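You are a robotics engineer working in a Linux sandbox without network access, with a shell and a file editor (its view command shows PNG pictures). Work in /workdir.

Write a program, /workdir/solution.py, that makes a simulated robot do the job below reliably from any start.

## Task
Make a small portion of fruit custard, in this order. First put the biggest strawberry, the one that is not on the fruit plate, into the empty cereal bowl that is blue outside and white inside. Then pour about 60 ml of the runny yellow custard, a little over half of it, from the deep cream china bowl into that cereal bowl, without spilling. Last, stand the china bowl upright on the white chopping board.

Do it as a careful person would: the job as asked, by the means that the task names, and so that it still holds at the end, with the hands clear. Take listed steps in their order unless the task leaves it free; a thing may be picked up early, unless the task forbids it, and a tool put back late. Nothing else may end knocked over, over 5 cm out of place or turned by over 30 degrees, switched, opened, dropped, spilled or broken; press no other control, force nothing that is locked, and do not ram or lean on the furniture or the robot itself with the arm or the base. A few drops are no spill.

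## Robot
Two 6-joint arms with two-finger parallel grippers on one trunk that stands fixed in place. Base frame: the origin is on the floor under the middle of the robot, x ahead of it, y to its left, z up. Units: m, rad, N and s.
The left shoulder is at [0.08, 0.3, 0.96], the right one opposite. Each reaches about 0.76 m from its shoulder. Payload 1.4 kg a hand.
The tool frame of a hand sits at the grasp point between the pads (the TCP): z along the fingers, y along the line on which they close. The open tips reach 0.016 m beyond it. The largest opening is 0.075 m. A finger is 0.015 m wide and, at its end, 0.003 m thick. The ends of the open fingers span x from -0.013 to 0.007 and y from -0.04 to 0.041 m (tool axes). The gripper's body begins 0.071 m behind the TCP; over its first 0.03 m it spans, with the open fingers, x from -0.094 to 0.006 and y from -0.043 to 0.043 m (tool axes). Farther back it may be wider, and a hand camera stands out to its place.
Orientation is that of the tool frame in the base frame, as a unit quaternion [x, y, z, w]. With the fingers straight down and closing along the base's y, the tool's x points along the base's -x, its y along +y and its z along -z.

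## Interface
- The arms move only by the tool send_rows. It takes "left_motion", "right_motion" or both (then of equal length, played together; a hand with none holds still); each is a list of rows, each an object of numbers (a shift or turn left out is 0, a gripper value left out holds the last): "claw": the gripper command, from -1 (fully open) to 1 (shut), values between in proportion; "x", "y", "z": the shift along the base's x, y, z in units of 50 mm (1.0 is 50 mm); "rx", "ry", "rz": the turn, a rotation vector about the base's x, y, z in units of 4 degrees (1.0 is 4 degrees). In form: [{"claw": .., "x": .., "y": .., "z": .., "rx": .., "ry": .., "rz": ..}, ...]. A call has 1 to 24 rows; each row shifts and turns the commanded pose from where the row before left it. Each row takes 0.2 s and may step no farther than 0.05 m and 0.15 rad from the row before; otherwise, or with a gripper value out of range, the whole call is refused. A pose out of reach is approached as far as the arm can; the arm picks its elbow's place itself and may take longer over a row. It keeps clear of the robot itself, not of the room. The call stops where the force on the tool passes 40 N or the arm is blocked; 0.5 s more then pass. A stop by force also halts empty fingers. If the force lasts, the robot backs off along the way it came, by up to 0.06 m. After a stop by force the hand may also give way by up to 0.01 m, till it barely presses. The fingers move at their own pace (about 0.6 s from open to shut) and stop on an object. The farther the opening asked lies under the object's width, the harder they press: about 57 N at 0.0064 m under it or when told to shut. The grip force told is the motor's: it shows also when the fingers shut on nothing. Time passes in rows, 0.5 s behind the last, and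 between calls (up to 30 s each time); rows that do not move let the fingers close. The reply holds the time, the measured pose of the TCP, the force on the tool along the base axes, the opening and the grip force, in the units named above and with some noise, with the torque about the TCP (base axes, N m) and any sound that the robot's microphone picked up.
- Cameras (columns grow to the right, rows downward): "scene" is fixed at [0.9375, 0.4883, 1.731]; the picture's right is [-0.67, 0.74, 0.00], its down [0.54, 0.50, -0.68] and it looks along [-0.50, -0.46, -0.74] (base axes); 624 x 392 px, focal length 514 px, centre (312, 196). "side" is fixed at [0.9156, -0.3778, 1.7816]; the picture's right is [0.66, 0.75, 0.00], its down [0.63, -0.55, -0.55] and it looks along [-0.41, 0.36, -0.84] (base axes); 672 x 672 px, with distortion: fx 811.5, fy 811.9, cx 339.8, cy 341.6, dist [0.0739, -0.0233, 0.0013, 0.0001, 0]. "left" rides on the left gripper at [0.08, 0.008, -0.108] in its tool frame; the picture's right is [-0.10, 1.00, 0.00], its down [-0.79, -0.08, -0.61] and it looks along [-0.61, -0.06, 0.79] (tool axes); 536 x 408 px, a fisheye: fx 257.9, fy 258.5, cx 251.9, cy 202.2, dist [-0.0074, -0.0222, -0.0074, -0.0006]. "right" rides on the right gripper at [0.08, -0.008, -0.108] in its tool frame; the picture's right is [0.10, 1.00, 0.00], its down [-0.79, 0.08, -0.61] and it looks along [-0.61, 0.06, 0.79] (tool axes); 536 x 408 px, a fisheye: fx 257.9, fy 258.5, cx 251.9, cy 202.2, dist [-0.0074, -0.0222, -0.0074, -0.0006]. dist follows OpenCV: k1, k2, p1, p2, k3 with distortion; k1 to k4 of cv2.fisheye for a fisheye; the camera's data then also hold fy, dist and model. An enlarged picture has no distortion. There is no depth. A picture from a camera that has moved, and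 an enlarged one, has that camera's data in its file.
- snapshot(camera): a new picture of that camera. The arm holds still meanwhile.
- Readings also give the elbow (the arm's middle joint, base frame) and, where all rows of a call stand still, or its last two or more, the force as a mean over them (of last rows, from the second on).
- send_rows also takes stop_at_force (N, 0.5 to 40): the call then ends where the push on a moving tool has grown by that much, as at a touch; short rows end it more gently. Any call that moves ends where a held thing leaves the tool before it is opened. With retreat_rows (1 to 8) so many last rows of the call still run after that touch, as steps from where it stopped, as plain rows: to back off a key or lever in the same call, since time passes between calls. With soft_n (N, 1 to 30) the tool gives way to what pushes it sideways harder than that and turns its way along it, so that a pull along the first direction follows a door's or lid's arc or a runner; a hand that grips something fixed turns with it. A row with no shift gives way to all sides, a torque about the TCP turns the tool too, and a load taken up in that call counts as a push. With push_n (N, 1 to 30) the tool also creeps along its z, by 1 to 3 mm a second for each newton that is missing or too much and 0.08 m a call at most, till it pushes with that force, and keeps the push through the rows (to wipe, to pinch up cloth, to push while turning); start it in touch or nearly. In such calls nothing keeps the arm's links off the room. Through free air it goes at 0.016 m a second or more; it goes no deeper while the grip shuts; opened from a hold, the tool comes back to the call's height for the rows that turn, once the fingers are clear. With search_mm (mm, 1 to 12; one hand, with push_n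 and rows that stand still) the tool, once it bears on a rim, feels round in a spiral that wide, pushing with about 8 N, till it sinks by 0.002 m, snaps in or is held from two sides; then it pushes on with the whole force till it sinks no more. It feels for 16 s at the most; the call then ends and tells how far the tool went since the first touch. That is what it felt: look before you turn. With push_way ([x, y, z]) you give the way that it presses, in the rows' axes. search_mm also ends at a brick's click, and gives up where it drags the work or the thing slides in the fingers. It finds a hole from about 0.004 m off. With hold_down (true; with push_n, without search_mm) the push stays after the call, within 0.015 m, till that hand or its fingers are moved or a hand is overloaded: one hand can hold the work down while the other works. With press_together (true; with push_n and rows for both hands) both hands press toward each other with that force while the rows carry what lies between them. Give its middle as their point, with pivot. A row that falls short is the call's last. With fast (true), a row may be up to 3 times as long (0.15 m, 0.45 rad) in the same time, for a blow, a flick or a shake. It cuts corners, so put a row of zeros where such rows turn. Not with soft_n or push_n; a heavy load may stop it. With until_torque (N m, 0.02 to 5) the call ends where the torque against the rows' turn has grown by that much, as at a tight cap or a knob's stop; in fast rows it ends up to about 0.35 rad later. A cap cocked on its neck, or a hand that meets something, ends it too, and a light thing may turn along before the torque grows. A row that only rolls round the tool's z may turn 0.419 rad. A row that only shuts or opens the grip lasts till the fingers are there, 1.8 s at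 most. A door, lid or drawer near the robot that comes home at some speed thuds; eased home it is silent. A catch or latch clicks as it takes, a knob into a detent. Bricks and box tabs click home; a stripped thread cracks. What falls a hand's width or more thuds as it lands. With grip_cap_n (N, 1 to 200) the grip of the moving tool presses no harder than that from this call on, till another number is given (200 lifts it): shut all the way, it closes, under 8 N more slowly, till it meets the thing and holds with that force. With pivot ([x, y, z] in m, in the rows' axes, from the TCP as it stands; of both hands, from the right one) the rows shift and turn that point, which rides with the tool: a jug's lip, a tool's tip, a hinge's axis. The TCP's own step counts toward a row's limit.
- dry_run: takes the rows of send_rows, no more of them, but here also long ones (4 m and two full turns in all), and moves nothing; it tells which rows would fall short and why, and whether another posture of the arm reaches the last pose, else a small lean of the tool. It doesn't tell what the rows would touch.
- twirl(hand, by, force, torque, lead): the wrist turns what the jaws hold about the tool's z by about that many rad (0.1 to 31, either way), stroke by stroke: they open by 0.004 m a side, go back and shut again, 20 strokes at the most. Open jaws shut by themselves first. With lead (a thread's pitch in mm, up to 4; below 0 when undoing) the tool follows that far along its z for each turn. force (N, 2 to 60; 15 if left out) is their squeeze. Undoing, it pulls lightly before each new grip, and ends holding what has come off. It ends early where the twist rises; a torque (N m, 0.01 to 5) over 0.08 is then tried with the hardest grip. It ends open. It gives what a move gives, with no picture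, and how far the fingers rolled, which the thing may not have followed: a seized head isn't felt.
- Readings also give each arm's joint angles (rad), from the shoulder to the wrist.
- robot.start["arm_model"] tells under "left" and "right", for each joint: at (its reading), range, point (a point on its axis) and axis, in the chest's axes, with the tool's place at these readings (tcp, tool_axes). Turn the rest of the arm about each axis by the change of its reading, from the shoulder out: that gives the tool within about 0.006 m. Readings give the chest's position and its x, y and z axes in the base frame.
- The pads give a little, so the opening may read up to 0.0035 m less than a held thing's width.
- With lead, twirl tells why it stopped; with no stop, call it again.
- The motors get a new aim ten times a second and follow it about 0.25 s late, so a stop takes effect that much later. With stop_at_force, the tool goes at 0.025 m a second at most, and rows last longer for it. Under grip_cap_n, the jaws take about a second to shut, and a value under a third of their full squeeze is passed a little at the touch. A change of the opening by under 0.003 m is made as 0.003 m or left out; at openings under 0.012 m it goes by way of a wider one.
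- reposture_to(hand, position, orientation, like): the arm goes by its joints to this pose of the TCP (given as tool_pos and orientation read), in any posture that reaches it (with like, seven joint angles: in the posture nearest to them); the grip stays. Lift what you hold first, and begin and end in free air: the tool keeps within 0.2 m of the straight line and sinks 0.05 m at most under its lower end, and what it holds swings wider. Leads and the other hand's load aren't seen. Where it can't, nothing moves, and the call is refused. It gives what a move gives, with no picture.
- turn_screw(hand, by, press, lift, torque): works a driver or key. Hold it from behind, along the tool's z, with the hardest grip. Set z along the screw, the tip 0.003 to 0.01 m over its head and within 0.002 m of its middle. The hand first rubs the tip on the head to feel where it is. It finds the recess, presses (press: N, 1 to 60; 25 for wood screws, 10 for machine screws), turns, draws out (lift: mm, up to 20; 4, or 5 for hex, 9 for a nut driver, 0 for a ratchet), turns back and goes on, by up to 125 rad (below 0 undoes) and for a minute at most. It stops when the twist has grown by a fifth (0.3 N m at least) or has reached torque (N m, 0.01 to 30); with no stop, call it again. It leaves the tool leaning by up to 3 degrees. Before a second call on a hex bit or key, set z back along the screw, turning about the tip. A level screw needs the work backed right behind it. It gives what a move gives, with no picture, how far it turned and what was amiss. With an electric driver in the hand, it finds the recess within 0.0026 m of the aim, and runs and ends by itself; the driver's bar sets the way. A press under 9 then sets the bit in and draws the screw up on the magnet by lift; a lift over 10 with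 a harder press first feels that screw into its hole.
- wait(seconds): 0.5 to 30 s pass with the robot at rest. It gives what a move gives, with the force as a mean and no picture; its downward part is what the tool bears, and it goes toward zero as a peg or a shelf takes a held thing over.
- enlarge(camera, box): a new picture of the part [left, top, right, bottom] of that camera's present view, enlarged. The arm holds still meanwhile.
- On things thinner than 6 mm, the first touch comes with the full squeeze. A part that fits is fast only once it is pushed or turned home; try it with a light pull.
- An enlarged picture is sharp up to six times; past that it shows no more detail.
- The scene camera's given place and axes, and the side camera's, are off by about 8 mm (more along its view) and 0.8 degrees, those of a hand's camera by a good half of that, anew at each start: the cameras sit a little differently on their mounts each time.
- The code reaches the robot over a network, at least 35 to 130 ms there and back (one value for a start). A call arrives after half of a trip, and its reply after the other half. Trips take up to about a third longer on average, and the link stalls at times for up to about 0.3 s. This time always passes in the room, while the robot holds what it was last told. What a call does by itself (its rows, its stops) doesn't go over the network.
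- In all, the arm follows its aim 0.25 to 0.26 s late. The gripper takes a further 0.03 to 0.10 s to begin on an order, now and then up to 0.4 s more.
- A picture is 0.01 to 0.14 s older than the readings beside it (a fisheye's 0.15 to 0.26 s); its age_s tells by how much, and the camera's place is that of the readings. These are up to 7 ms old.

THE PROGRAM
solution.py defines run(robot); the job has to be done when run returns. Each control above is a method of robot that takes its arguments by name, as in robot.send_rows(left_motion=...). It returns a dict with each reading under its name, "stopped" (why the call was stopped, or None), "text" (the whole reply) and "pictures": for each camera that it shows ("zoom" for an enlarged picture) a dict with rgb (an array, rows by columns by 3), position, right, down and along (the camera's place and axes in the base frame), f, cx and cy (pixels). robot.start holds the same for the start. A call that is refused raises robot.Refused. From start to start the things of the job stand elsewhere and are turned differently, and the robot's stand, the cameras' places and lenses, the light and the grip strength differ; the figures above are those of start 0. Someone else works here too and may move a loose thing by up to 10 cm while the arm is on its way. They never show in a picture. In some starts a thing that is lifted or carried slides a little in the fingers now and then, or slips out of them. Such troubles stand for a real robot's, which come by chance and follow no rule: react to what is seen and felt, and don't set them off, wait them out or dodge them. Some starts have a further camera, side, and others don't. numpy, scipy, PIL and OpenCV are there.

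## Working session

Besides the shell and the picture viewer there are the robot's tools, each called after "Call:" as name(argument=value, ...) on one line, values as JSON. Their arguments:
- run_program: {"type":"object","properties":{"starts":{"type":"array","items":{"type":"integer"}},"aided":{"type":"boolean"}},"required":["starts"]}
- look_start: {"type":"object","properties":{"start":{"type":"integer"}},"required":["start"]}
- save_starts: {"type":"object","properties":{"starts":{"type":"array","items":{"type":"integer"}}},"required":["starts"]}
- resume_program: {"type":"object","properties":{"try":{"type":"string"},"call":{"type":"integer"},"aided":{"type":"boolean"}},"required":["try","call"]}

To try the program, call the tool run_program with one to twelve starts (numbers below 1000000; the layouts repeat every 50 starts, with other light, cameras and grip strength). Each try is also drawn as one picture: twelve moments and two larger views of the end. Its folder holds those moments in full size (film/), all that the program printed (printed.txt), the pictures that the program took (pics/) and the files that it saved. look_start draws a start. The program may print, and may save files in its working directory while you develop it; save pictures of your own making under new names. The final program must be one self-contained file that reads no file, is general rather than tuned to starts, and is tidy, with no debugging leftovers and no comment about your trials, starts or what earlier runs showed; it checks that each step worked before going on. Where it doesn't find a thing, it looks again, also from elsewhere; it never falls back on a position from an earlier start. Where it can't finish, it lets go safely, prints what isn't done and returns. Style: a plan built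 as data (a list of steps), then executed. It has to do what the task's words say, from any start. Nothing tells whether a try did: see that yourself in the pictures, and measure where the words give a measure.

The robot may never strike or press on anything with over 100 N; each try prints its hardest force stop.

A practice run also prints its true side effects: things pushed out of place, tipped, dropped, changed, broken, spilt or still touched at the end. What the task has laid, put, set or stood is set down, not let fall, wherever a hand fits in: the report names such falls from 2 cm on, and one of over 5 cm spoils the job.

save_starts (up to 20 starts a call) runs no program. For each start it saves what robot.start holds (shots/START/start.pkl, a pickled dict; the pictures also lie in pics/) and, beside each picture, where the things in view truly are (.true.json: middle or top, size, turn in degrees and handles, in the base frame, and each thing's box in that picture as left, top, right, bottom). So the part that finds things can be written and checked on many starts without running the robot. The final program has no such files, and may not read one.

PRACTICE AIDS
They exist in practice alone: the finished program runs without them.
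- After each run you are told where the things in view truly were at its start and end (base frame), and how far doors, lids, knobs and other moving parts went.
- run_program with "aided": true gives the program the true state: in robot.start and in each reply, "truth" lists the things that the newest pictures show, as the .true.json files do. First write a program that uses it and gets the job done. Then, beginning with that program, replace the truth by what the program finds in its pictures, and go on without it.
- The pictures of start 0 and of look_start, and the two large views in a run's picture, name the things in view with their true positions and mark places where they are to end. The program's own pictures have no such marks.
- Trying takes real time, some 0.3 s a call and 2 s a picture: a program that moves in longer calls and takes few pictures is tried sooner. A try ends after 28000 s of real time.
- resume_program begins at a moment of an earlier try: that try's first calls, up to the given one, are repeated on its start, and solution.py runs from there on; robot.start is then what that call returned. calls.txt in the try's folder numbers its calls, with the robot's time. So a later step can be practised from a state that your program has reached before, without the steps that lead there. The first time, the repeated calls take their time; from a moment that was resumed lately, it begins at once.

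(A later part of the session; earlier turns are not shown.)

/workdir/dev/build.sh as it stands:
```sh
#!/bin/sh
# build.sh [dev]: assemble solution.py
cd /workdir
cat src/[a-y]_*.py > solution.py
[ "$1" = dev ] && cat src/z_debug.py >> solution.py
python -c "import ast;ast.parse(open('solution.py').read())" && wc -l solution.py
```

```bash
cd /workdir && cat src/z_debug.py && cat src/c_arm.py && cat src/a_head.py
```

```text
# ---------------------------------------------------------------- DEV ONLY
import pickle, time, traceback
np.set_printoptions(suppress=True, linewidth=200, precision=3)
_LOG = open('log.txt', 'w'); _REC = []; _S = {}
def _log(*a): print('%6.1f' % _S.get('t', 0), *a, file=_LOG, flush=True)
def _mm(v): return '[' + ' '.join('%.1f' % (1000 * x) for x in v) + ']'
def _truth(key):
    for t in _S.get('truth') or []:
        if key in t['name'] and 'centre' in t and 'size' in t: return np.array(t['centre']), t.get('tilt')
    return None, None
import os, re
_m = re.search(r'start(\d+)', os.getcwd()); _N = int(_m.group(1)) if _m else -1; _log('cwd', os.getcwd())
NO_SIDE = 3000 <= _N < 5000 or _N >= 70000; BLIND = 4000 <= _N < 5000
_fv = Job.fixed_views
Job.fixed_views = lambda s: [] if BLIND and not s.has_seen_all() else _fv(s)
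class _Spy:
    def __init__(s, r): s.r = r; s.start = dict(r.start, pictures={k: v for k, v in r.start['pictures'].items() if not (NO_SIDE and k == 'side')}); s.Refused = r.Refused; s.n = 0; _S['truth'] = r.start.get('truth')
    def __getattr__(s, name):
        def call(**k):
            r = getattr(s.r, name)(**k); s.n += 1
            _S['t'] = r.get('time_s', _S.get('t', 0)); _S['n'] = s.n
            if r.get('truth'): _S['truth'] = r['truth']
            _S['side'] = sd = 'left' if _S.get('job') and _S['job'].hand.side == 'left' else 'right'
            w = r.get(sd + '_width')
            if sd + '_tool_pos' in r: _S.setdefault('trail', []).append(np.array(r[sd + '_tool_pos']))
            if w is not None:
                if 0.00025 < abs(w - _S.get('w', w)) and max(w, _S['w']) < 0.045: _log('   WIDTH call', s.n, name, _S['w'], '->', w, r[sd + '_tool_pos'])
                _S['w'] = w
            for key in ('big straw', 'cereal bowl', 'china', 'board'):
                t = _truth(key)[0]; o = _S.setdefault('pos', {}).get(key)
                if t is not None:
                    if o is not None and np.linalg.norm(t - o) > 0.004 and not (key in ('big straw', 'china') and (w or _S.get('w', 1)) < 0.045 and max(t[2], o[2]) > 0.93): _log('   MOVED', key, _mm(t - o), 'call', s.n, name, 'hand', r.get(sd + '_tool_pos'))
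                    _S['pos'][key] = t
            if name == 'send_rows':
                odd = [l for l in r['text'].split('\n') if not l.startswith(('time_s', 'left_', 'right_', 'chest', 'right joints allow', 'left joints allow'))]
                if odd or r['stopped']: _log('   ! call', s.n, r['stopped'], odd)
            for cam, p in r.get('pictures', {}).items(): p['tag'] = '%03d_%s' % (s.n, k.get('camera'))
            return r
        return call
_vinit = View.__init__
def _vi(s, p): _vinit(s, p); s.pic = p
View.__init__ = _vi
def _wrapfind(name, key=None, dz=0):
    f = globals()[name]
    def g(view, *a, **k):
        _S['depth'] = _S.get('depth', 0) + 1
        r = f(view, *a, **k); _S['depth'] -= 1
        if _S['depth'] == 0:
            txt = r
            if isinstance(r, Seen):
                txt = '%s tilt %.1f sup %.2f' % (_mm(r.place), angle_between(r.axis, UP) / DEG, r.support); t, tl = _truth(key)
                if t is not None: txt += ' err %s truetilt %s' % (_mm(r.place - t - UP * dz), tl)
            _log('    ', name, view.pic.get('tag'), txt)
            pic = {k2: v for k2, v in view.pic.items() if k2 != 'rgb'}; pic.update(position=view.position, right=view.axes[:, 0], down=view.axes[:, 1], along=view.axes[:, 2])
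            _S.setdefault('ims', {}).setdefault(pic.get('tag'), cv2.imencode('.png', view.pic['rgb'])[1])
            cl = lambda x: tuple(x) if isinstance(x, Seen) else ('CEREAL' if x is CEREAL else 'CHINA' if x is CHINA else x)
            _REC.append(dict(f=name, pic=pic, args=[cl(x) for x in a], out=cl(r), truth=_truth(key) if key else None))
        return r
    globals()[name] = g
for _a in (('find_berry', 'big straw'), ('find_cereal', 'cereal bowl', 0.034), ('find_china', 'china', 0.025), ('find_board', 'board', 0.006), ('fit_china', 'china', 0.025), ('fit_cereal', 'cereal bowl', 0.034), ('custard_in',), ('berry_in',)): _wrapfind(*_a)
for _k, _f in list(FINDERS.items()): FINDERS[_k] = globals()[_f.__name__]
def _wrapm(cls, name, after):
    f = getattr(cls, name)
    def g(s, *a, **k):
        n = _S.get('n', 0); _S['n0'] = len(_S.setdefault('trail', []))
        try: r = f(s, *a, **k)
        except Exception as e: _log('  X', name, repr(e)); raise
        _log(' ', name, '(calls %d-%d)' % (n + 1, _S.get('n', 0)), after(s, r, *a)); return r
    setattr(cls, name, g); return g
def _tt(key): t, tl = _truth(key); return '' if t is None else ' TRUE %s %s tilt %s' % (key, _mm(t), tl)
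_wrapm(Hand, 'settle', lambda s, r, p, A, *a: '%s to %s miss %s %s elbow %.2f' % (s.side, _mm(p), _mm(s.position - p), (rotvec(s.axes @ A.T) / DEG).round(1), s.posture[2]) + (' trail ' + ' '.join(_mm(q + s.shift - p) for q in _S['trail'][_S['n0']:-1]) if len(_S['trail']) - _S['n0'] > 2 else ''))
_wrapm(Hand, 'come_down', lambda s, r, p, A: 'miss %s' % _mm(s.position - p) + (' HELD UP' if s.position[2] - p[2] > 0.004 else ''))
_wrapm(Hand, 'swing', lambda s, r, q: '%s at %s dq %s' % (s.side, _mm(s.position), (s.posture - q).round(2)))
_wrapm(Hand, 'shut', lambda s, r, f: '%s at %s width %.4f force %.1f' % (s.side, _mm(s.position), s.reading('width'), s.reading('gripper_force')) + _tt('big straw') + _tt('china'))
_wrapm(Hand, 'touch_down', lambda s, r, h: 'z-h ' + ' '.join('%.0f' % (1000 * (q[2] + s.shift[2] - h)) for q in _S['trail'][_S['n0'] - 1:]) + _tt('china'))
_wrapm(Hand, 'level_by', lambda s, r, *a: '%s lean %s shift %s' % (s.side, (rotvec(s.lean) / DEG).round(1), _mm(s.shift)))
_open = Hand.open
def _op(s, *a): _log('  before open', _mm(s.position), 'w %.4f' % s.reading('width'), _tt('big straw'), _tt('china'), _tt('cereal bowl')); _open(s, *a)
Hand.open = _op
_wrapm(Job, 'tip', lambda s, r, t, p: 'to %.1f read %.1f' % (t / DEG, angle_between(s.held_china().axis, UP) / DEG) + _tt('china'))
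_wait = Hand.wait
def _wt(s, t):
    _wait(s, t); j = _S['job']
    if t == 0.7: _log('   hold read %.1f want %.1f w %.4f' % (angle_between(j.held_china().axis, UP) / DEG, j.tilt / DEG, s.reading('width')), _tt('china'))
Hand.wait = _wt
_wrapm(Job, 'align_cameras', lambda s, r: ' '.join(k + _mm(v) for k, v in s.camera_shifts.items()))
_wrapm(Job, 'gauge', lambda s, r: 'CUSTARD %.1f POURED %.1f' % (s.custard, s.poured()))
_wrapm(Job, 'aim', lambda s, r: ('LOOSE ' if s.loose else '') + 'grip %s %s target %s yaw %.0f lip %.0f lean %s' % (_mm(s.grip.place), s.grip.axis, _mm(s.pour.target), (s.pour.yaw - s.right.arm.bearing(s.pour.target)) / DEG, s.pour.lip / DEG, (rotvec(s.right.lean) / DEG).round(1)) + _tt('cereal bowl'))
def _wrapplan(name):
    f = globals()[name]
    def g(hand, *a):
        p, A = f(hand, *a); _log('   ', name, _mm(p), 'pitch %.0f roll %.0f' % (angle_between(A[:, 2], -UP) / DEG, np.arcsin(A[2, 1]) / DEG), 'rel', _mm(p - a[0]) if isinstance(a[0], np.ndarray) else ''); return p, A
    globals()[name] = g
for _a in ('berry_grip_pose', 'berry_release_pose', 'rim_grip_pose', 'standing_pose'): _wrapplan(_a)
_co = carry_out
def carry_out(job, step):
    _S['job'] = job
    _log('STEP', step.aim, 'call', _S.get('n', 0)); r = _co(job, step); _log('STEP result', r); return r
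_run = run
def run(robot):
    t = time.process_time()
    try: _run(_Spy(robot))
    except Exception: _log(traceback.format_exc()); raise
    finally:
        _log('cpu %.0f' % (time.process_time() - t)); pickle.dump((_REC, _S.get('ims')), open('rec.pkl', 'wb'))


# ---------------------------------------------------------------- arms

JOINTS = [0, 1, 3, 4, 5, 6]
FINGERS_DOWN = np.diag([-1.0, 1.0, -1.0])
FULL_OPENING = 0.075
LEAST_GRIP_N = 1.0
SLACK_GRIP_N = 1.2
MOST_LEAN = 15 * DEG
MOST_SAG = 0.05


class Arm:
    """The kinematics of one arm, for many postures at once."""

    def __init__(self, start, side):
        model, chest = start["arm_model"][side], np.array(start["chest position"])
        self.zero = np.array(model["at"])[JOINTS]
        self.pivots = np.array(model["point"])[JOINTS] + chest
        self.axles = unit(np.array(model["axis"])[JOINTS])
        self.tcp = np.array(model["tcp"]) + chest
        self.tool = Rotation.from_matrix(np.array(model["tool_axes"]).T).as_matrix()
        # A margin on every joint, and a wide one before the elbow stretches out.
        self.low, self.high = (np.array(model["range"])[JOINTS] + [0.08, -0.08]).T
        self.low[2] = 0.42

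    def bearing(self, points):
        offset = np.asarray(points) - self.pivots[0]
        return np.arctan2(offset[..., 1], offset[..., 0])

    def chain(self, postures):
        """Tool positions and axes, with each joint's pivot and axle."""
        turn, shift = np.tile(np.eye(3), (len(postures), 1, 1)), 0
        pivots, axles = [], []
        for pivot, axle, angles in zip(self.pivots, self.axles, (postures - self.zero).T):
            pivots.append(turn @ pivot + shift)
            axles.append(turn @ axle)
            turn = turn @ rot(angles[:, None] * axle)
            shift = pivots[-1] - turn @ pivot
        return turn @ self.tcp + shift, turn @ self.tool, np.stack(pivots, 1), np.stack(axles, 1)

    def poses(self, postures):
        return self.chain(postures)[:2]

    def solve(self, positions, axes):
        """Postures for tool poses, and which of the poses they reach."""
        postures = np.tile([0, 0.6, 1.2, 0.5, 1.57, 0], (len(positions), 1))
        postures[:, 0] = self.bearing(positions) * self.axles[0, 2]
        for _ in range(25):
            tcp, tool, pivots, axles = self.chain(postures)
            miss = np.hstack([positions - tcp, 0.2 * rotvec(axes @ tool.transpose(0, 2, 1))])
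            slopes = np.concatenate([np.cross(axles, tcp[:, None] - pivots), 0.2 * axles], axis=2)
            step = np.linalg.solve(slopes @ slopes.transpose(0, 2, 1) + 1e-4 * np.eye(6),
                                   slopes @ miss[..., None])[..., 0]
            step /= np.maximum(1, 2 * np.abs(step).max(axis=1, keepdims=True))
            postures = np.clip(postures + step, self.low, self.high)
        return postures, np.linalg.norm(miss, axis=1) < 0.001


def hand_skin(opening):
    """Points on the fingers, the gripper's body, the camera and the wrist, in the tool's frame."""
    z, share, side, outer = grid(np.linspace(0.007, -0.065, 10), [0, 0.5, 1], [-1, 1], [0, 1])
    slanted = np.interp(z, [-0.06, -0.04, 0.015], [-0.09, -0.05, -0.007])
    thickness = np.interp(z, [-0.05, -0.02, 0.015], [0.0235, 0.0095, 0.003])
    fingers = np.column_stack([0.007 + share * (slanted - 0.007), side * (opening / 2 + outer * thickness), z])
    body = np.column_stack(grid(np.linspace(-0.094, 0.006, 6), np.linspace(-0.048, 0.048, 9), [-0.07, -0.10]))
    camera = np.column_stack(grid([0.074, 0.100], [-0.02, 0, 0.02], [-0.105, -0.131]))
    boom = np.linspace([0, 0, -0.128], [0.075, 0, -0.114], 8)
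    wrist = np.concatenate([circle(12) * 0.04 + [-0.044, 0, z] for z in (-0.13, -0.17, -0.21, -0.25)])
    return np.concatenate([fingers, body, camera, boom, wrist])


def placed(points, positions, axes):
    """Points of the tool's frame at each of the poses."""
    return positions[:, None] + points @ axes.transpose(0, 2, 1)


class Hand:
    """One arm with its gripper and camera. Its pose is the readings put right by shift and lean."""

    def __init__(self, robot, side, readings):
        self.robot, self.side, self.readings = robot, side, readings
        self.arm = Arm(robot.start, side)
        self.outward = 1 if side == "left" else -1
        self.shift, self.lean = np.zeros(3), np.eye(3)
        self.holds = None
        self.rest = self.solve(self.position[None] + [-0.03, 0, 0.145], rot([[0, -15 * DEG, 0]]) @ self.axes)[0][0]
        self.camera = View(robot.start["pictures"][side])
        self.camera_offset = camera_offset(self.camera, self.position, self.axes)
        self.camera.position = self.axes.T @ (self.camera.position - self.position)
        self.camera.axes = self.axes.T @ self.camera.axes

    def reading(self, name):
        return self.readings[f"{self.side}_{name}"]

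    @property
    def position(self):
        return self.reading("tool_pos") + self.shift

    @property
    def axes(self):
        return Rotation.from_quat(self.reading("orientation")).as_matrix() @ self.lean

    @property
    def posture(self):
        return np.array(self.reading("joint angles"))[JOINTS]

    def solve(self, positions, axes):
        return self.arm.solve(positions - self.shift, axes @ self.lean.T)

    def send(self, rows, **options):
        for first in range(0, len(rows), 24):
            reply = self.robot.send_rows(**{f"{self.side}_motion": rows[first:first + 24]}, **options)
            self.readings.update(reply)
            if reply["stopped"]:
                self.wait(1.5)
                raise Trouble(f"the {self.side} arm was stopped: {reply['stopped']}")

    def wait(self, seconds):
        self.readings.update(self.robot.wait(seconds=seconds))

    def follow(self, positions, axes):
        """Step from each pose to the next, beginning where the hand is."""
        steps = np.hstack([np.diff(positions, axis=0) / 0.05,
                           rotvec(axes[1:] @ axes[:-1].transpose(0, 2, 1)) / (4 * DEG)])
        self.send([dict(zip(("x", "y", "z", "rx", "ry", "rz"), step)) for step in steps.tolist()])

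    def glide(self, position, axes=None, step=0.02, turn=0.08):
        """Go in a straight line, by at most step (m) and turn (rad) in a row."""
        shift = position - self.position
        swing = np.zeros(3) if axes is None else rotvec(axes @ self.axes.T)
        rows = int(max(np.linalg.norm(shift) / step, np.linalg.norm(swing) / turn)) + 1
        share = np.linspace(0, 1, rows + 1)[:, None]
        self.follow(shift * share, rot(swing * share))

    def settle(self, position, axes, step=0.01, turn=0.05, tolerance=0.002):
        """Glide, then make up for what the soft joints leave undone."""
        for _ in range(5):
            self.glide(position, axes, step, turn)
            if (np.linalg.norm(position - self.position) < tolerance
                    and np.linalg.norm(rotvec(axes @ self.axes.T)) < 1.5 * DEG):
                return
        if np.linalg.norm(position - self.position) > 0.012:
            raise Trouble(f"the {self.side} hand does not get to its place")

    def swing(self, posture):
        """Go to a posture by the joints."""
        for _ in range(3):
            positions, axes = self.arm.poses(np.linspace(self.posture, posture, 30))
            longest = max(np.linalg.norm(np.diff(positions, axis=0), axis=1).max() / 0.035,
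                          np.linalg.norm(rotvec(axes[1:] @ axes[:-1].transpose(0, 2, 1)), axis=1).max() / 0.12)
            self.follow(*self.arm.poses(np.linspace(self.posture, posture, int(longest * 29) + 2)))
            if np.abs(self.posture - posture).max() < 0.2:
                return
        raise Trouble(f"the {self.side} arm does not get to its posture")

    def travel(self, position, axes):
        self.swing(self.solve(position[None], axes[None])[0][0])

    def rise(self, height=1.0):
        """Go straight up until all of the hand is at least that high."""
        lowest = placed(hand_skin(FULL_OPENING), self.position[None], self.axes[None])[..., 2].min()
        if lowest < height - 0.01:
            self.glide(self.position + UP * (height - lowest))

    def withdraw(self, aside=0.0):
        """Go to the resting posture in front of the counter, turned outward by aside (rad)."""
        self.rise()
        self.swing(self.rest + np.eye(6)[0] * self.outward * self.arm.axles[0, 2] * aside)

    def come_down(self, position, axes):
        """Settle on a pose from above; where something holds the hand just short of it, ease off and stay there."""
        self.glide(position, axes, step=0.008, turn=0.05)
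        in_vain = np.zeros(3)
        for _ in range(10):
            before = self.position
            if np.linalg.norm(position - before) < 0.003 or np.abs(in_vain).max() > 0.015:
                break
            self.glide(position, axes)
            in_vain = np.where(np.abs(self.position - before) < 0.001, in_vain + position - before, 0.0)
        if np.abs(in_vain).max() > 0.005:
            self.glide(self.position - in_vain)
        if np.linalg.norm(position - self.position) > 0.018:
            raise Trouble(f"something is in the way of the {self.side} hand")

    def touch_down(self, height):
        """Sink in short steps till the hand stays behind them, near the height where its load should land.

        The first steps may go into the joints' friction, so a halt counts only after the hand has sunk.
        """
        heights = [self.position[2]]
        while heights[-1] > height - 0.03 and len(heights) < 18:
            self.glide(self.position - UP * 0.005, step=0.003)
            heights.append(self.position[2])
            under_way = heights[0] - heights[-1] > 0.005 or len(heights) > 6
            if under_way and len(heights) > 2 and heights[-3] - heights[-1] < 0.003 and heights[-1] < height + 0.025:
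                self.glide(self.position + UP * 0.004)
                return
        raise Trouble("nothing is there to stand on")

    def open(self, opening=FULL_OPENING):
        self.holds = None
        self.send([{"claw": 1 - 2 * opening / FULL_OPENING}])

    def release(self):
        self.open(min(self.reading("width") + 0.03, FULL_OPENING))

    def shut(self, force):
        self.send([{"claw": 1.0}, {}, {}], grip_cap_n=force)

    def shut_softly(self):
        """Stop the fingers at the touch, since more force may come as one crushing step; a slack hold is taken anew."""
        self.shut(LEAST_GRIP_N)
        for _ in range(4):
            if self.reading("gripper_force") < SLACK_GRIP_N:
                self.release()
                self.shut(LEAST_GRIP_N)

    def view_of(self, picture):
        view = View(picture)
        view.position = view.position + self.shift
        view.turn_about(self.position, self.axes @ self.lean @ self.axes.T)
        view.position = view.position + self.axes @ self.camera_offset
        return view

    def look(self):
        return self.view_of(self.robot.snapshot(camera=self.side)["pictures"][self.side])

    def look_closely(self, points):
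        """An enlarged view of the given points."""
        pixels = self.camera.project((points - self.position) @ self.axes)
        return self.view_of(enlarged(self.robot, self.side, pixels, self.camera.size))

    def level_by(self, thing, height):
        """Take a thing that stands upright at a known height as plumb line and gauge; gives where it then is.

        Gives None, and changes nothing, where the readings would have to be farther off than they can be.
        """
        turn = turn_onto(thing.axis, UP)
        place = self.position + turn @ (thing.place - self.position)
        lean, shift = self.lean @ rot(rotvec(turn) @ self.axes), self.shift + UP * (height - place[2])
        if np.linalg.norm(rotvec(lean)) > MOST_LEAN or abs(shift[2]) > MOST_SAG:
            return None
        self.lean, self.shift = lean, shift
        return at_height(place, height)

    def grip_on(self, bowl):
        """A bowl's pose in the tool's frame."""
        return Seen((bowl.place - self.position) @ self.axes, bowl.axis @ self.axes, bowl.support)


def enlarged(robot, camera, pixels, size):
    low = np.clip(pixels.min(axis=0), 0, size - 40)
    high = np.clip(pixels.max(axis=0), low + 40, size)
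    return robot.enlarge(camera=camera, box=[int(v) for v in (*low, *high)])["pictures"]["zoom"]
"""Fruit custard: strawberry into the cereal bowl, 60 ml of custard over it, china bowl onto the board.

The fixed cameras tell roughly where things are. The hand cameras measure each thing against the
hand just before it is touched, and the left one reads the custard's level between short pours.
"""
from collections import namedtuple
from contextlib import contextmanager, suppress
from functools import partial

import cv2
import numpy as np
from scipy.ndimage import map_coordinates
from scipy.optimize import least_squares
from scipy.spatial.transform import Rotation

UP = np.array([0.0, 0.0, 1.0])
DEG = np.pi / 180

PORTION_ML = 60.0
FILLING_ML = 110.0
BERRY_RADIUS = 0.018
BOARD_SIZE = np.array([0.30, 0.20])
BOARD_DOUBT = 0.04

# Heights of the counter, the board's top, the strawberry's middle and the two rims.
COUNTER_Z = 0.900
BOARD_Z = COUNTER_Z + 0.012
BERRY_Z = COUNTER_Z + BERRY_RADIUS
CHINA_Z = COUNTER_Z + 0.051
CEREAL_Z = COUNTER_Z + 0.068


class Trouble(Exception):
    """A step did not work; it may be tried again."""


class OutOfReach(Trouble):
    """No pose of the hand does what is wanted."""


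# ---------------------------------------------------------------- geometry

def unit(v):
    v = np.asarray(v, float)
    return v / np.maximum(np.linalg.norm(v, axis=-1, keepdims=True), 1e-12)


def rot(vector):
    return Rotation.from_rotvec(vector).as_matrix()


def rotvec(matrix):
    return Rotation.from_matrix(matrix).as_rotvec()


def angle_between(a, b):
    return np.arctan2(np.linalg.norm(np.cross(a, b), axis=-1), np.sum(a * b, axis=-1))


def turn_onto(a, b):
    """The shortest turn that takes direction a onto direction b."""
    return rot(unit(np.cross(a, b)) * angle_between(a, b))


def heading(angle):
    angle = np.asarray(angle, float)
    return np.stack([np.cos(angle), np.sin(angle), np.zeros_like(angle)], axis=-1)


def circle(count):
    return heading(np.arange(count) * 2 * np.pi / count)


def flat_distance(a, b):
    return np.linalg.norm((np.asarray(a) - b)[..., :2], axis=-1)


def at_height(point, z):
    return np.array([point[0], point[1], z])


def grid(*axes):
    """All combinations of the given values, one array per axis."""
    return [a.ravel() for a in np.meshgrid(*axes, indexing="ij")]


class BowlShape:
    """A round bowl. Profiles are (radius, height) in mm from the middle of the rim, top down."""

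    def __init__(self, outside, inside):
        self.outside = np.array(outside) / 1000
        self.inside = np.array(inside) / 1000
        self.radius = self.outside[:, 0].max()
        self.height = -self.outside[-1, 1]
        self.floor = self.inside[-1, 1]
        self.levels = np.arange(self.floor, self.inside[0, 1], 0.0001)
        self.volumes = np.cumsum(np.pi * self.inner_radius(self.levels) ** 2) * 0.0001 * 1e6
        self.skin = np.concatenate([circle(72) * r + UP * z for r, z in self.outside])
        outline = np.concatenate([[[0, self.floor]], self.inside[::-1], self.outside])
        start, run = outline[:-1], np.diff(outline, axis=0)
        offset = np.column_stack(grid(np.arange(120), np.arange(-80, 40)))[:, None] / 1000 - start
        share = np.clip(np.sum(offset * run, axis=-1) / np.sum(run * run, axis=-1), 0, 1)
        self.gaps = np.linalg.norm(offset - share[..., None] * run, axis=-1).min(axis=-1).reshape(120, 120)

    def inner_radius(self, level):
        return np.interp(level, self.inside[::-1, 1], self.inside[::-1, 0])

    def millilitres(self, level, tilt):
        """What the bowl holds, tilted, up to a level that is measured from the middle of its rim."""
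        radii = self.inner_radius(self.levels)
        wet = np.clip((level - self.levels * np.cos(tilt)) / (radii * np.sin(tilt) + 1e-6), -1, 1)
        return np.sum(radii ** 2 * (np.arccos(-wet) + wet * np.sqrt(1 - wet ** 2))) * 0.0001 * 1e6

    def level_of(self, millilitres):
        return float(np.interp(millilitres, self.volumes, self.levels))

    def gap(self, points):
        """Distance from the wall (true up to 4 cm) of points that are given from the middle of the rim."""
        cells = [1000 * np.hypot(points[..., 0], points[..., 1]), 1000 * points[..., 2] + 80]
        return map_coordinates(self.gaps, cells, order=1, mode="nearest")


CHINA = BowlShape(
    outside=[(53.4, 0), (54.8, -1.3), (54.3, -5), (53.2, -10), (52, -15), (50.3, -20), (48.3, -25),
             (46, -30), (43.2, -35), (39.6, -40), (34.5, -45), (27, -51)],
    inside=[(51.5, -1), (49.5, -10), (47.5, -16), (45.2, -21.4), (43.6, -25), (41.1, -30), (38, -35),
            (33.5, -40), (25, -44.5)])
CEREAL = BowlShape(
    outside=[(73.8, 0), (75, -2), (72.5, -15), (66, -30), (56, -45), (37, -61), (36, -68)],
    inside=[(72, -1), (69, -15), (62.5, -30), (53.5, -43.7), (48.6, -48.5), (43.8, -52.6), (38.5, -57),
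            (33, -61.2)])
BERRY_LUMP = BowlShape(outside=[(10, 20), (21, 8), (21, -17)], inside=[(9, 19), (1, 18)])

# A thing as seen. For a bowl: the middle of its rim and its axis. For the board: the middle of its top
# and the way of its long side. support tells how well the picture bears it out.
Seen = namedtuple("Seen", "place axis support")
```

```bash
cd /workdir && cat src/d_poses.py
```

```text
# ---------------------------------------------------------------- choosing poses

BERRY_AHEAD = 0.004
BERRY_OPENING = 0.048
RIM_OPENING = 0.0375
BERRY_HOVER = 0.085
RIM_HOVERS = ((0.08, 0.85), (0.056, 0.55))
CARRY_Z = CEREAL_Z + CHINA.height + 0.019
LANDING = 0.018
EASY_REACH = 0.66
PINCH_REACH = 0.72
SMALL_DRAW = 0.038
MOST_ASTRAY = 0.046
GOOD_MARGIN = 0.054
LEAST_MARGIN = 0.038


def about_up(angles):
    return rot(np.multiply.outer(angles, UP))


def over(hand, positions, height, back=0.55):
    """Higher up, and drawn back toward the shoulder by that share of the height."""
    return positions + UP * height - back * height * heading(hand.arm.bearing(positions))


def aloft(hand, positions, height):
    """Higher up with a load: drawn back only where the reach needs it, else away from the counter's edge."""
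    back = np.interp(flat_distance(positions, hand.arm.pivots[0]), [0.48, 0.56], [-0.12, 0.55])
    return over(hand, positions, height, back[..., None])


def board_margin(board, points):
    """How far inside the board's edges points lie."""
    local = (points - board.place) @ np.array([board.axis, np.cross(UP, board.axis)]).T
    return np.min(BOARD_SIZE / 2 - np.abs(local), axis=-1)


def bowl_obstacle(shape, place):
    return lambda points: shape.gap(points - place)


def board_obstacle(board):
    return lambda points: np.maximum(-board_margin(board, points), points[..., 2] - BOARD_Z)


def choose(hand, stages, merit, skin, obstacles, what):
    """Index of the best candidate whose poses are in reach and clear of the obstacles at every stage."""
    alive = np.arange(len(merit))
    room, elbow = np.full(len(merit), 0.018), np.full(len(merit), 0.9)
    for positions, axes in stages:
        postures, reached = hand.solve(positions[alive], axes[alive])
        alive, postures = alive[reached], postures[reached]
        points = placed(skin, positions[alive], axes[alive])
        gaps = [points[:, skin[:, 2] < -0.05, 2] - COUNTER_Z] + [gap(points) for gap in obstacles]
        room[alive] = np.minimum(room[alive], np.hstack(gaps).min(axis=1))
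        elbow[alive] = np.minimum(elbow[alive], postures[:, 2])
        alive = alive[room[alive] > 0.005]
        if not len(alive):
            raise OutOfReach(f"the {hand.side} hand cannot reach {what}")
    return alive[np.argmax((merit + 100 * room + 1.5 * elbow)[alive])]


def turning_cost(hand, axes):
    return 0.3 * np.linalg.norm(rotvec(axes @ hand.axes.T), axis=1)


def leaning_axes(hand, place, veer, pitch, roll):
    """Fingers down, then pitched away from the shoulder and rolled about themselves."""
    return about_up(hand.arm.bearing(place) + veer) @ rot(np.outer(pitch, [0, -1, 0])) @ FINGERS_DOWN @ about_up(roll)


def berry_grip_pose(hand, berry, obstacles):
    """A pose round the strawberry that has both fingertips about equally high over the counter."""
    veer, pitch, roll = grid(np.arange(-60, 61, 10) * DEG, np.arange(10, 56, 5) * DEG, np.arange(-20, 21, 10) * DEG)
    axes = leaning_axes(hand, berry, veer, pitch, roll)
    positions = berry - axes[:, :, 2] * BERRY_AHEAD
    merit = -1.5 * pitch - 0.3 * np.abs(veer) - 8 * np.abs(axes[:, 2, 1]) - turning_cost(hand, axes)
    stages = [(positions + UP * height, axes) for height in (0, BERRY_HOVER, 0.05, 0.025)]
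    best = choose(hand, stages, merit, hand_skin(FULL_OPENING), obstacles, "the strawberry")
    return positions[best], axes[best]


def berry_release_pose(hand, cereal, obstacles):
    """A pose that has the strawberry as low in the cereal bowl as the hand's size and reach allow."""
    pitch, roll, beyond, lift = grid(np.arange(34, 75, 4) * DEG, np.arange(-45, 46, 15) * DEG,
                                     np.arange(-0.04, 0.025, 0.008), [0.005, 0.010, 0.015, 0.022, 0.029, 0.036])
    axes = leaning_axes(hand, cereal, 0 * pitch, pitch, roll)
    berries = (cereal + np.outer(beyond, heading(hand.arm.bearing(cereal)))
               + np.outer(CEREAL.floor + BERRY_RADIUS + lift, UP))
    positions = berries - axes[:, :, 2] * BERRY_AHEAD
    merit = (-50 * lift - 60 * np.maximum(lift - 0.015, 0) - 10 * np.abs(beyond) - 0.6 * np.abs(roll) - 0.5 * pitch
             - 500 * np.maximum(BERRY_RADIUS + 0.004 - CEREAL.gap(berries - cereal), 0) - turning_cost(hand, axes))
    stages = [(over(hand, positions, height), axes) for height in (0, 0.03, CEREAL_Z + 0.065 - positions[:, 2:])]
    best = choose(hand, stages, merit, hand_skin(BERRY_OPENING), obstacles, "into the cereal bowl")
    return positions[best], axes[best]


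def rim_pinch(hand, radius, depth, wall_lean, slant):
    """A bowl in the tool's frame, pinched by its outward wall with the fingers slanting along the rim."""
    axes = rot([0, -wall_lean, 0]) @ rot([-slant, 0, 0]) @ np.array([[0, -hand.outward, 0], [1, 0, 0], [0, 0, -1.0]])
    return Seen(np.array([radius, 0, depth]) @ axes, UP @ axes, 1.0)


def china_pinch(hand):
    return rim_pinch(hand, 0.049, 0.016, 19 * DEG, 56 * DEG)


def cereal_pinches(hand):
    return [rim_pinch(hand, 0.070, 0.010, 16 * DEG, slant * DEG) for slant in range(44, 69, 4)]


def holding(grip, rims, frames):
    """Tool poses that put a held bowl at rims, turned to frames (x from the fingers across the bowl)."""
    across = unit(grip.place - grip.axis * (grip.place @ grip.axis))
    axes = frames @ np.array([across, np.cross(grip.axis, across), grip.axis])
    return rims - axes @ grip.place, axes


def rim_grip_pose(hand, rim, pinches, obstacles, shift):
    """A pose to pinch a bowl's wall from, with room to come down on it and to slide it by shift."""
    yaw = np.arange(10, 111, 4) * DEG
    frames = about_up(hand.arm.bearing(rim) - hand.outward * yaw)
    positions, axes = map(np.concatenate, zip(*[holding(pinch, rim, frames) for pinch in pinches]))
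    merit = -np.tile(np.abs(yaw - 60 * DEG), len(pinches)) - turning_cost(hand, axes)
    stages = [(positions, axes), (positions + shift, axes)]
    stages += [(over(hand, positions, *hover), axes) for hover in RIM_HOVERS]
    best = choose(hand, stages, merit, hand_skin(RIM_OPENING), obstacles, "the bowl's rim")
    return positions[best], axes[best]


# How to pour: the point under the lip, the bowl's yaw, and the way of the lip in the bowl's frame.
Pour = namedtuple("Pour", "target yaw lip")


def pouring(hand, grip, pour, tilt):
    """Tool poses with the china bowl tilted about its lip, which comes forward and down before it drips."""
    frames = about_up(pour.yaw) @ rot(np.cross(UP, heading(pour.lip)) * np.asarray(tilt)[..., None])
    height = np.interp(tilt, [0, 22 * DEG, 50 * DEG], [CARRY_Z - CEREAL_Z, 0.050, 0.031])
    back = np.interp(tilt, [0, 16 * DEG], [0.02, 0])[..., None] * heading(hand.arm.bearing(pour.target))
    lip = (frames @ heading(pour.lip)[..., None])[..., 0] * CHINA.radius
    return holding(grip, pour.target + np.multiply.outer(height, UP) - back - lip, frames)


def pour_plan(hand, grip, cereal):
    yaw, lip, nearer = grid(np.arange(32, 93, 6) * DEG, np.arange(5, 76, 10) * DEG, np.arange(0, 0.041, 0.008))
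    bearing = hand.arm.bearing(cereal)
    targets = cereal - 0.012 * heading(bearing + yaw + lip) - np.outer(nearer, heading(bearing))
    pours = Pour(targets, bearing + yaw, lip)
    stages = [pouring(hand, grip, pours, tilt * DEG) for tilt in (16, 0, 35, 52)]
    merit = (-0.5 * np.abs(lip - 45 * DEG) - 0.5 * np.abs(yaw - 62 * DEG) - 25 * nearer
             - turning_cost(hand, stages[1][1]))
    best = choose(hand, stages, merit, hand_skin(0.005), [bowl_obstacle(CEREAL, cereal)], "over the cereal bowl")
    return Pour(*(values[best] for values in pours))


def places_on(board):
    """Places for the rim of the china bowl as it stands on the board, and how good each is."""
    along, across = grid(*[np.linspace(-half, half, int(half / 0.004)) for half in BOARD_SIZE / 2 - LEAST_MARGIN])
    rims = board.place + np.outer(along, board.axis) + np.outer(across, np.cross(UP, board.axis)) + UP * CHINA.height
    return rims, np.interp(board_margin(board, rims), [LEAST_MARGIN, GOOD_MARGIN, 0.08], [-2.0, 2.0, 3.0])


def places_between(home, board, cereal):
    """Free places on the counter between the china bowl's own and the board, the better where the left hand reaches."""
    x, y = grid(np.linspace(home[0], board.place[0], 5), np.linspace(home[1], board.place[1], 60))
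    rims = np.column_stack([x, y, np.full(len(x), CHINA_Z)])
    room = np.minimum(flat_distance(rims, cereal) - CEREAL.radius, -board_margin(board, rims)) - CHINA.radius
    worth = 40 * np.minimum(room, 0.04) - 40 * np.maximum(flat_distance(rims, SHOULDERS[0]) - 0.62, 0)
    free = room >= min(room[0], 0.01)
    return rims[free], worth[free]


def standing_pose(hand, grip, rims, worth, obstacles):
    """A pose that stands the held china bowl at the best of the given places for its rim."""
    index, yaw = grid(np.arange(len(rims)), np.arange(36, 85, 12) * DEG)
    positions, axes = holding(grip, rims[index], about_up(hand.arm.bearing(rims[index]) - hand.outward * yaw))
    merit = (worth[index] - 0.3 * np.abs(yaw - 60 * DEG) - np.linalg.norm(positions - hand.position, axis=1)
             - turning_cost(hand, axes))
    stages = [(positions + UP * LANDING, axes), (positions + UP * 0.003, axes),
              (aloft(hand, positions, CARRY_Z - rims[0, 2]), axes)]
    skin = np.concatenate([hand_skin(RIM_OPENING), grip.place + circle(36) * CHINA.radius @ turn_onto(UP, grip.axis).T])
    best = choose(hand, stages, merit, skin, obstacles, "a place for the china bowl")
    return positions[best], axes[best]


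def viewing_posture(hand, place, distance=0.3):
    """A posture that shows the camera place from above, with the hand well off to its own side of it."""
    skin = hand_skin(0)[::5]
    sights = place + np.concatenate([circle(8) * 0.085, circle(8) * 0.06 + [0.03, -0.06 * hand.outward, 0.07]])
    random = np.random.default_rng(0)
    postures = random.uniform(hand.arm.low, hand.arm.high, (20000, 6))
    for spread in (0.3, 0.2, 0.1, 0.05, 0.03):
        positions, axes = hand.arm.poses(postures)
        points = placed(skin, positions, axes)
        local = (sights - positions[:, None]) @ axes - hand.camera.position
        x, y, z = np.moveaxis(unit(local) @ hand.camera.axes, -1, 0)
        hidden = np.maximum.reduce([y + 0.2 - 0.5 * np.abs(x), -0.62 - y, 0.68 - z, np.zeros_like(x)]).max(axis=1)
        intrusion = np.maximum.reduce([1.06 - points[..., 2], points[..., 0] - place[0] - 0.04, 0.22 - points[..., 0],
                                       0.09 - hand.outward * (points[..., 1] - place[1])]).max(axis=1)
        eye = positions + axes @ hand.camera.position - place
        merit = (np.minimum(unit(eye)[:, 2], 0.85) - 2 * np.abs(np.linalg.norm(eye, axis=1) - distance) - 4 * hidden
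                 - 20 * np.maximum(intrusion, 0) - 0.03 * np.linalg.norm(postures - hand.posture, axis=1))
        best = postures[np.argsort(-merit)[:40]]
        postures = np.repeat(best, 100, axis=0) + random.normal(0, spread, (4000, 6))
        postures = np.clip(postures, hand.arm.low, hand.arm.high)
    return best[0]
```

```bash
cd /workdir && sh dev/build.sh dev && python3 -m py_compile solution.py && awk 'length>120' src/[a-y]*.py | wc -l; python3 -m pyflakes solution.py 2>&1 | head; cat dev/sum.sh
```

```text
1707 solution.py
0
python3.13: No module named pyflakes
#!/bin/sh
# sum.sh RUN : short summary of logs
for d in /workdir/runs/$1*; do echo "== $(basename $d)"; grep -E "WIDTH|MOVED|CUSTARD|  X |  ! |touch_down|HELD UP|Traceback|Error|result False" $d/log.txt | grep -v "WIDTH.*0.0[0-9]* -> 0.0[1-4]\|WIDTH.* 0.0[1-4][0-9]* -> 0.00" | sed 's/(calls [0-9-]*)//;s/  */ /g' | cut -c1-${2:-130}; done
```

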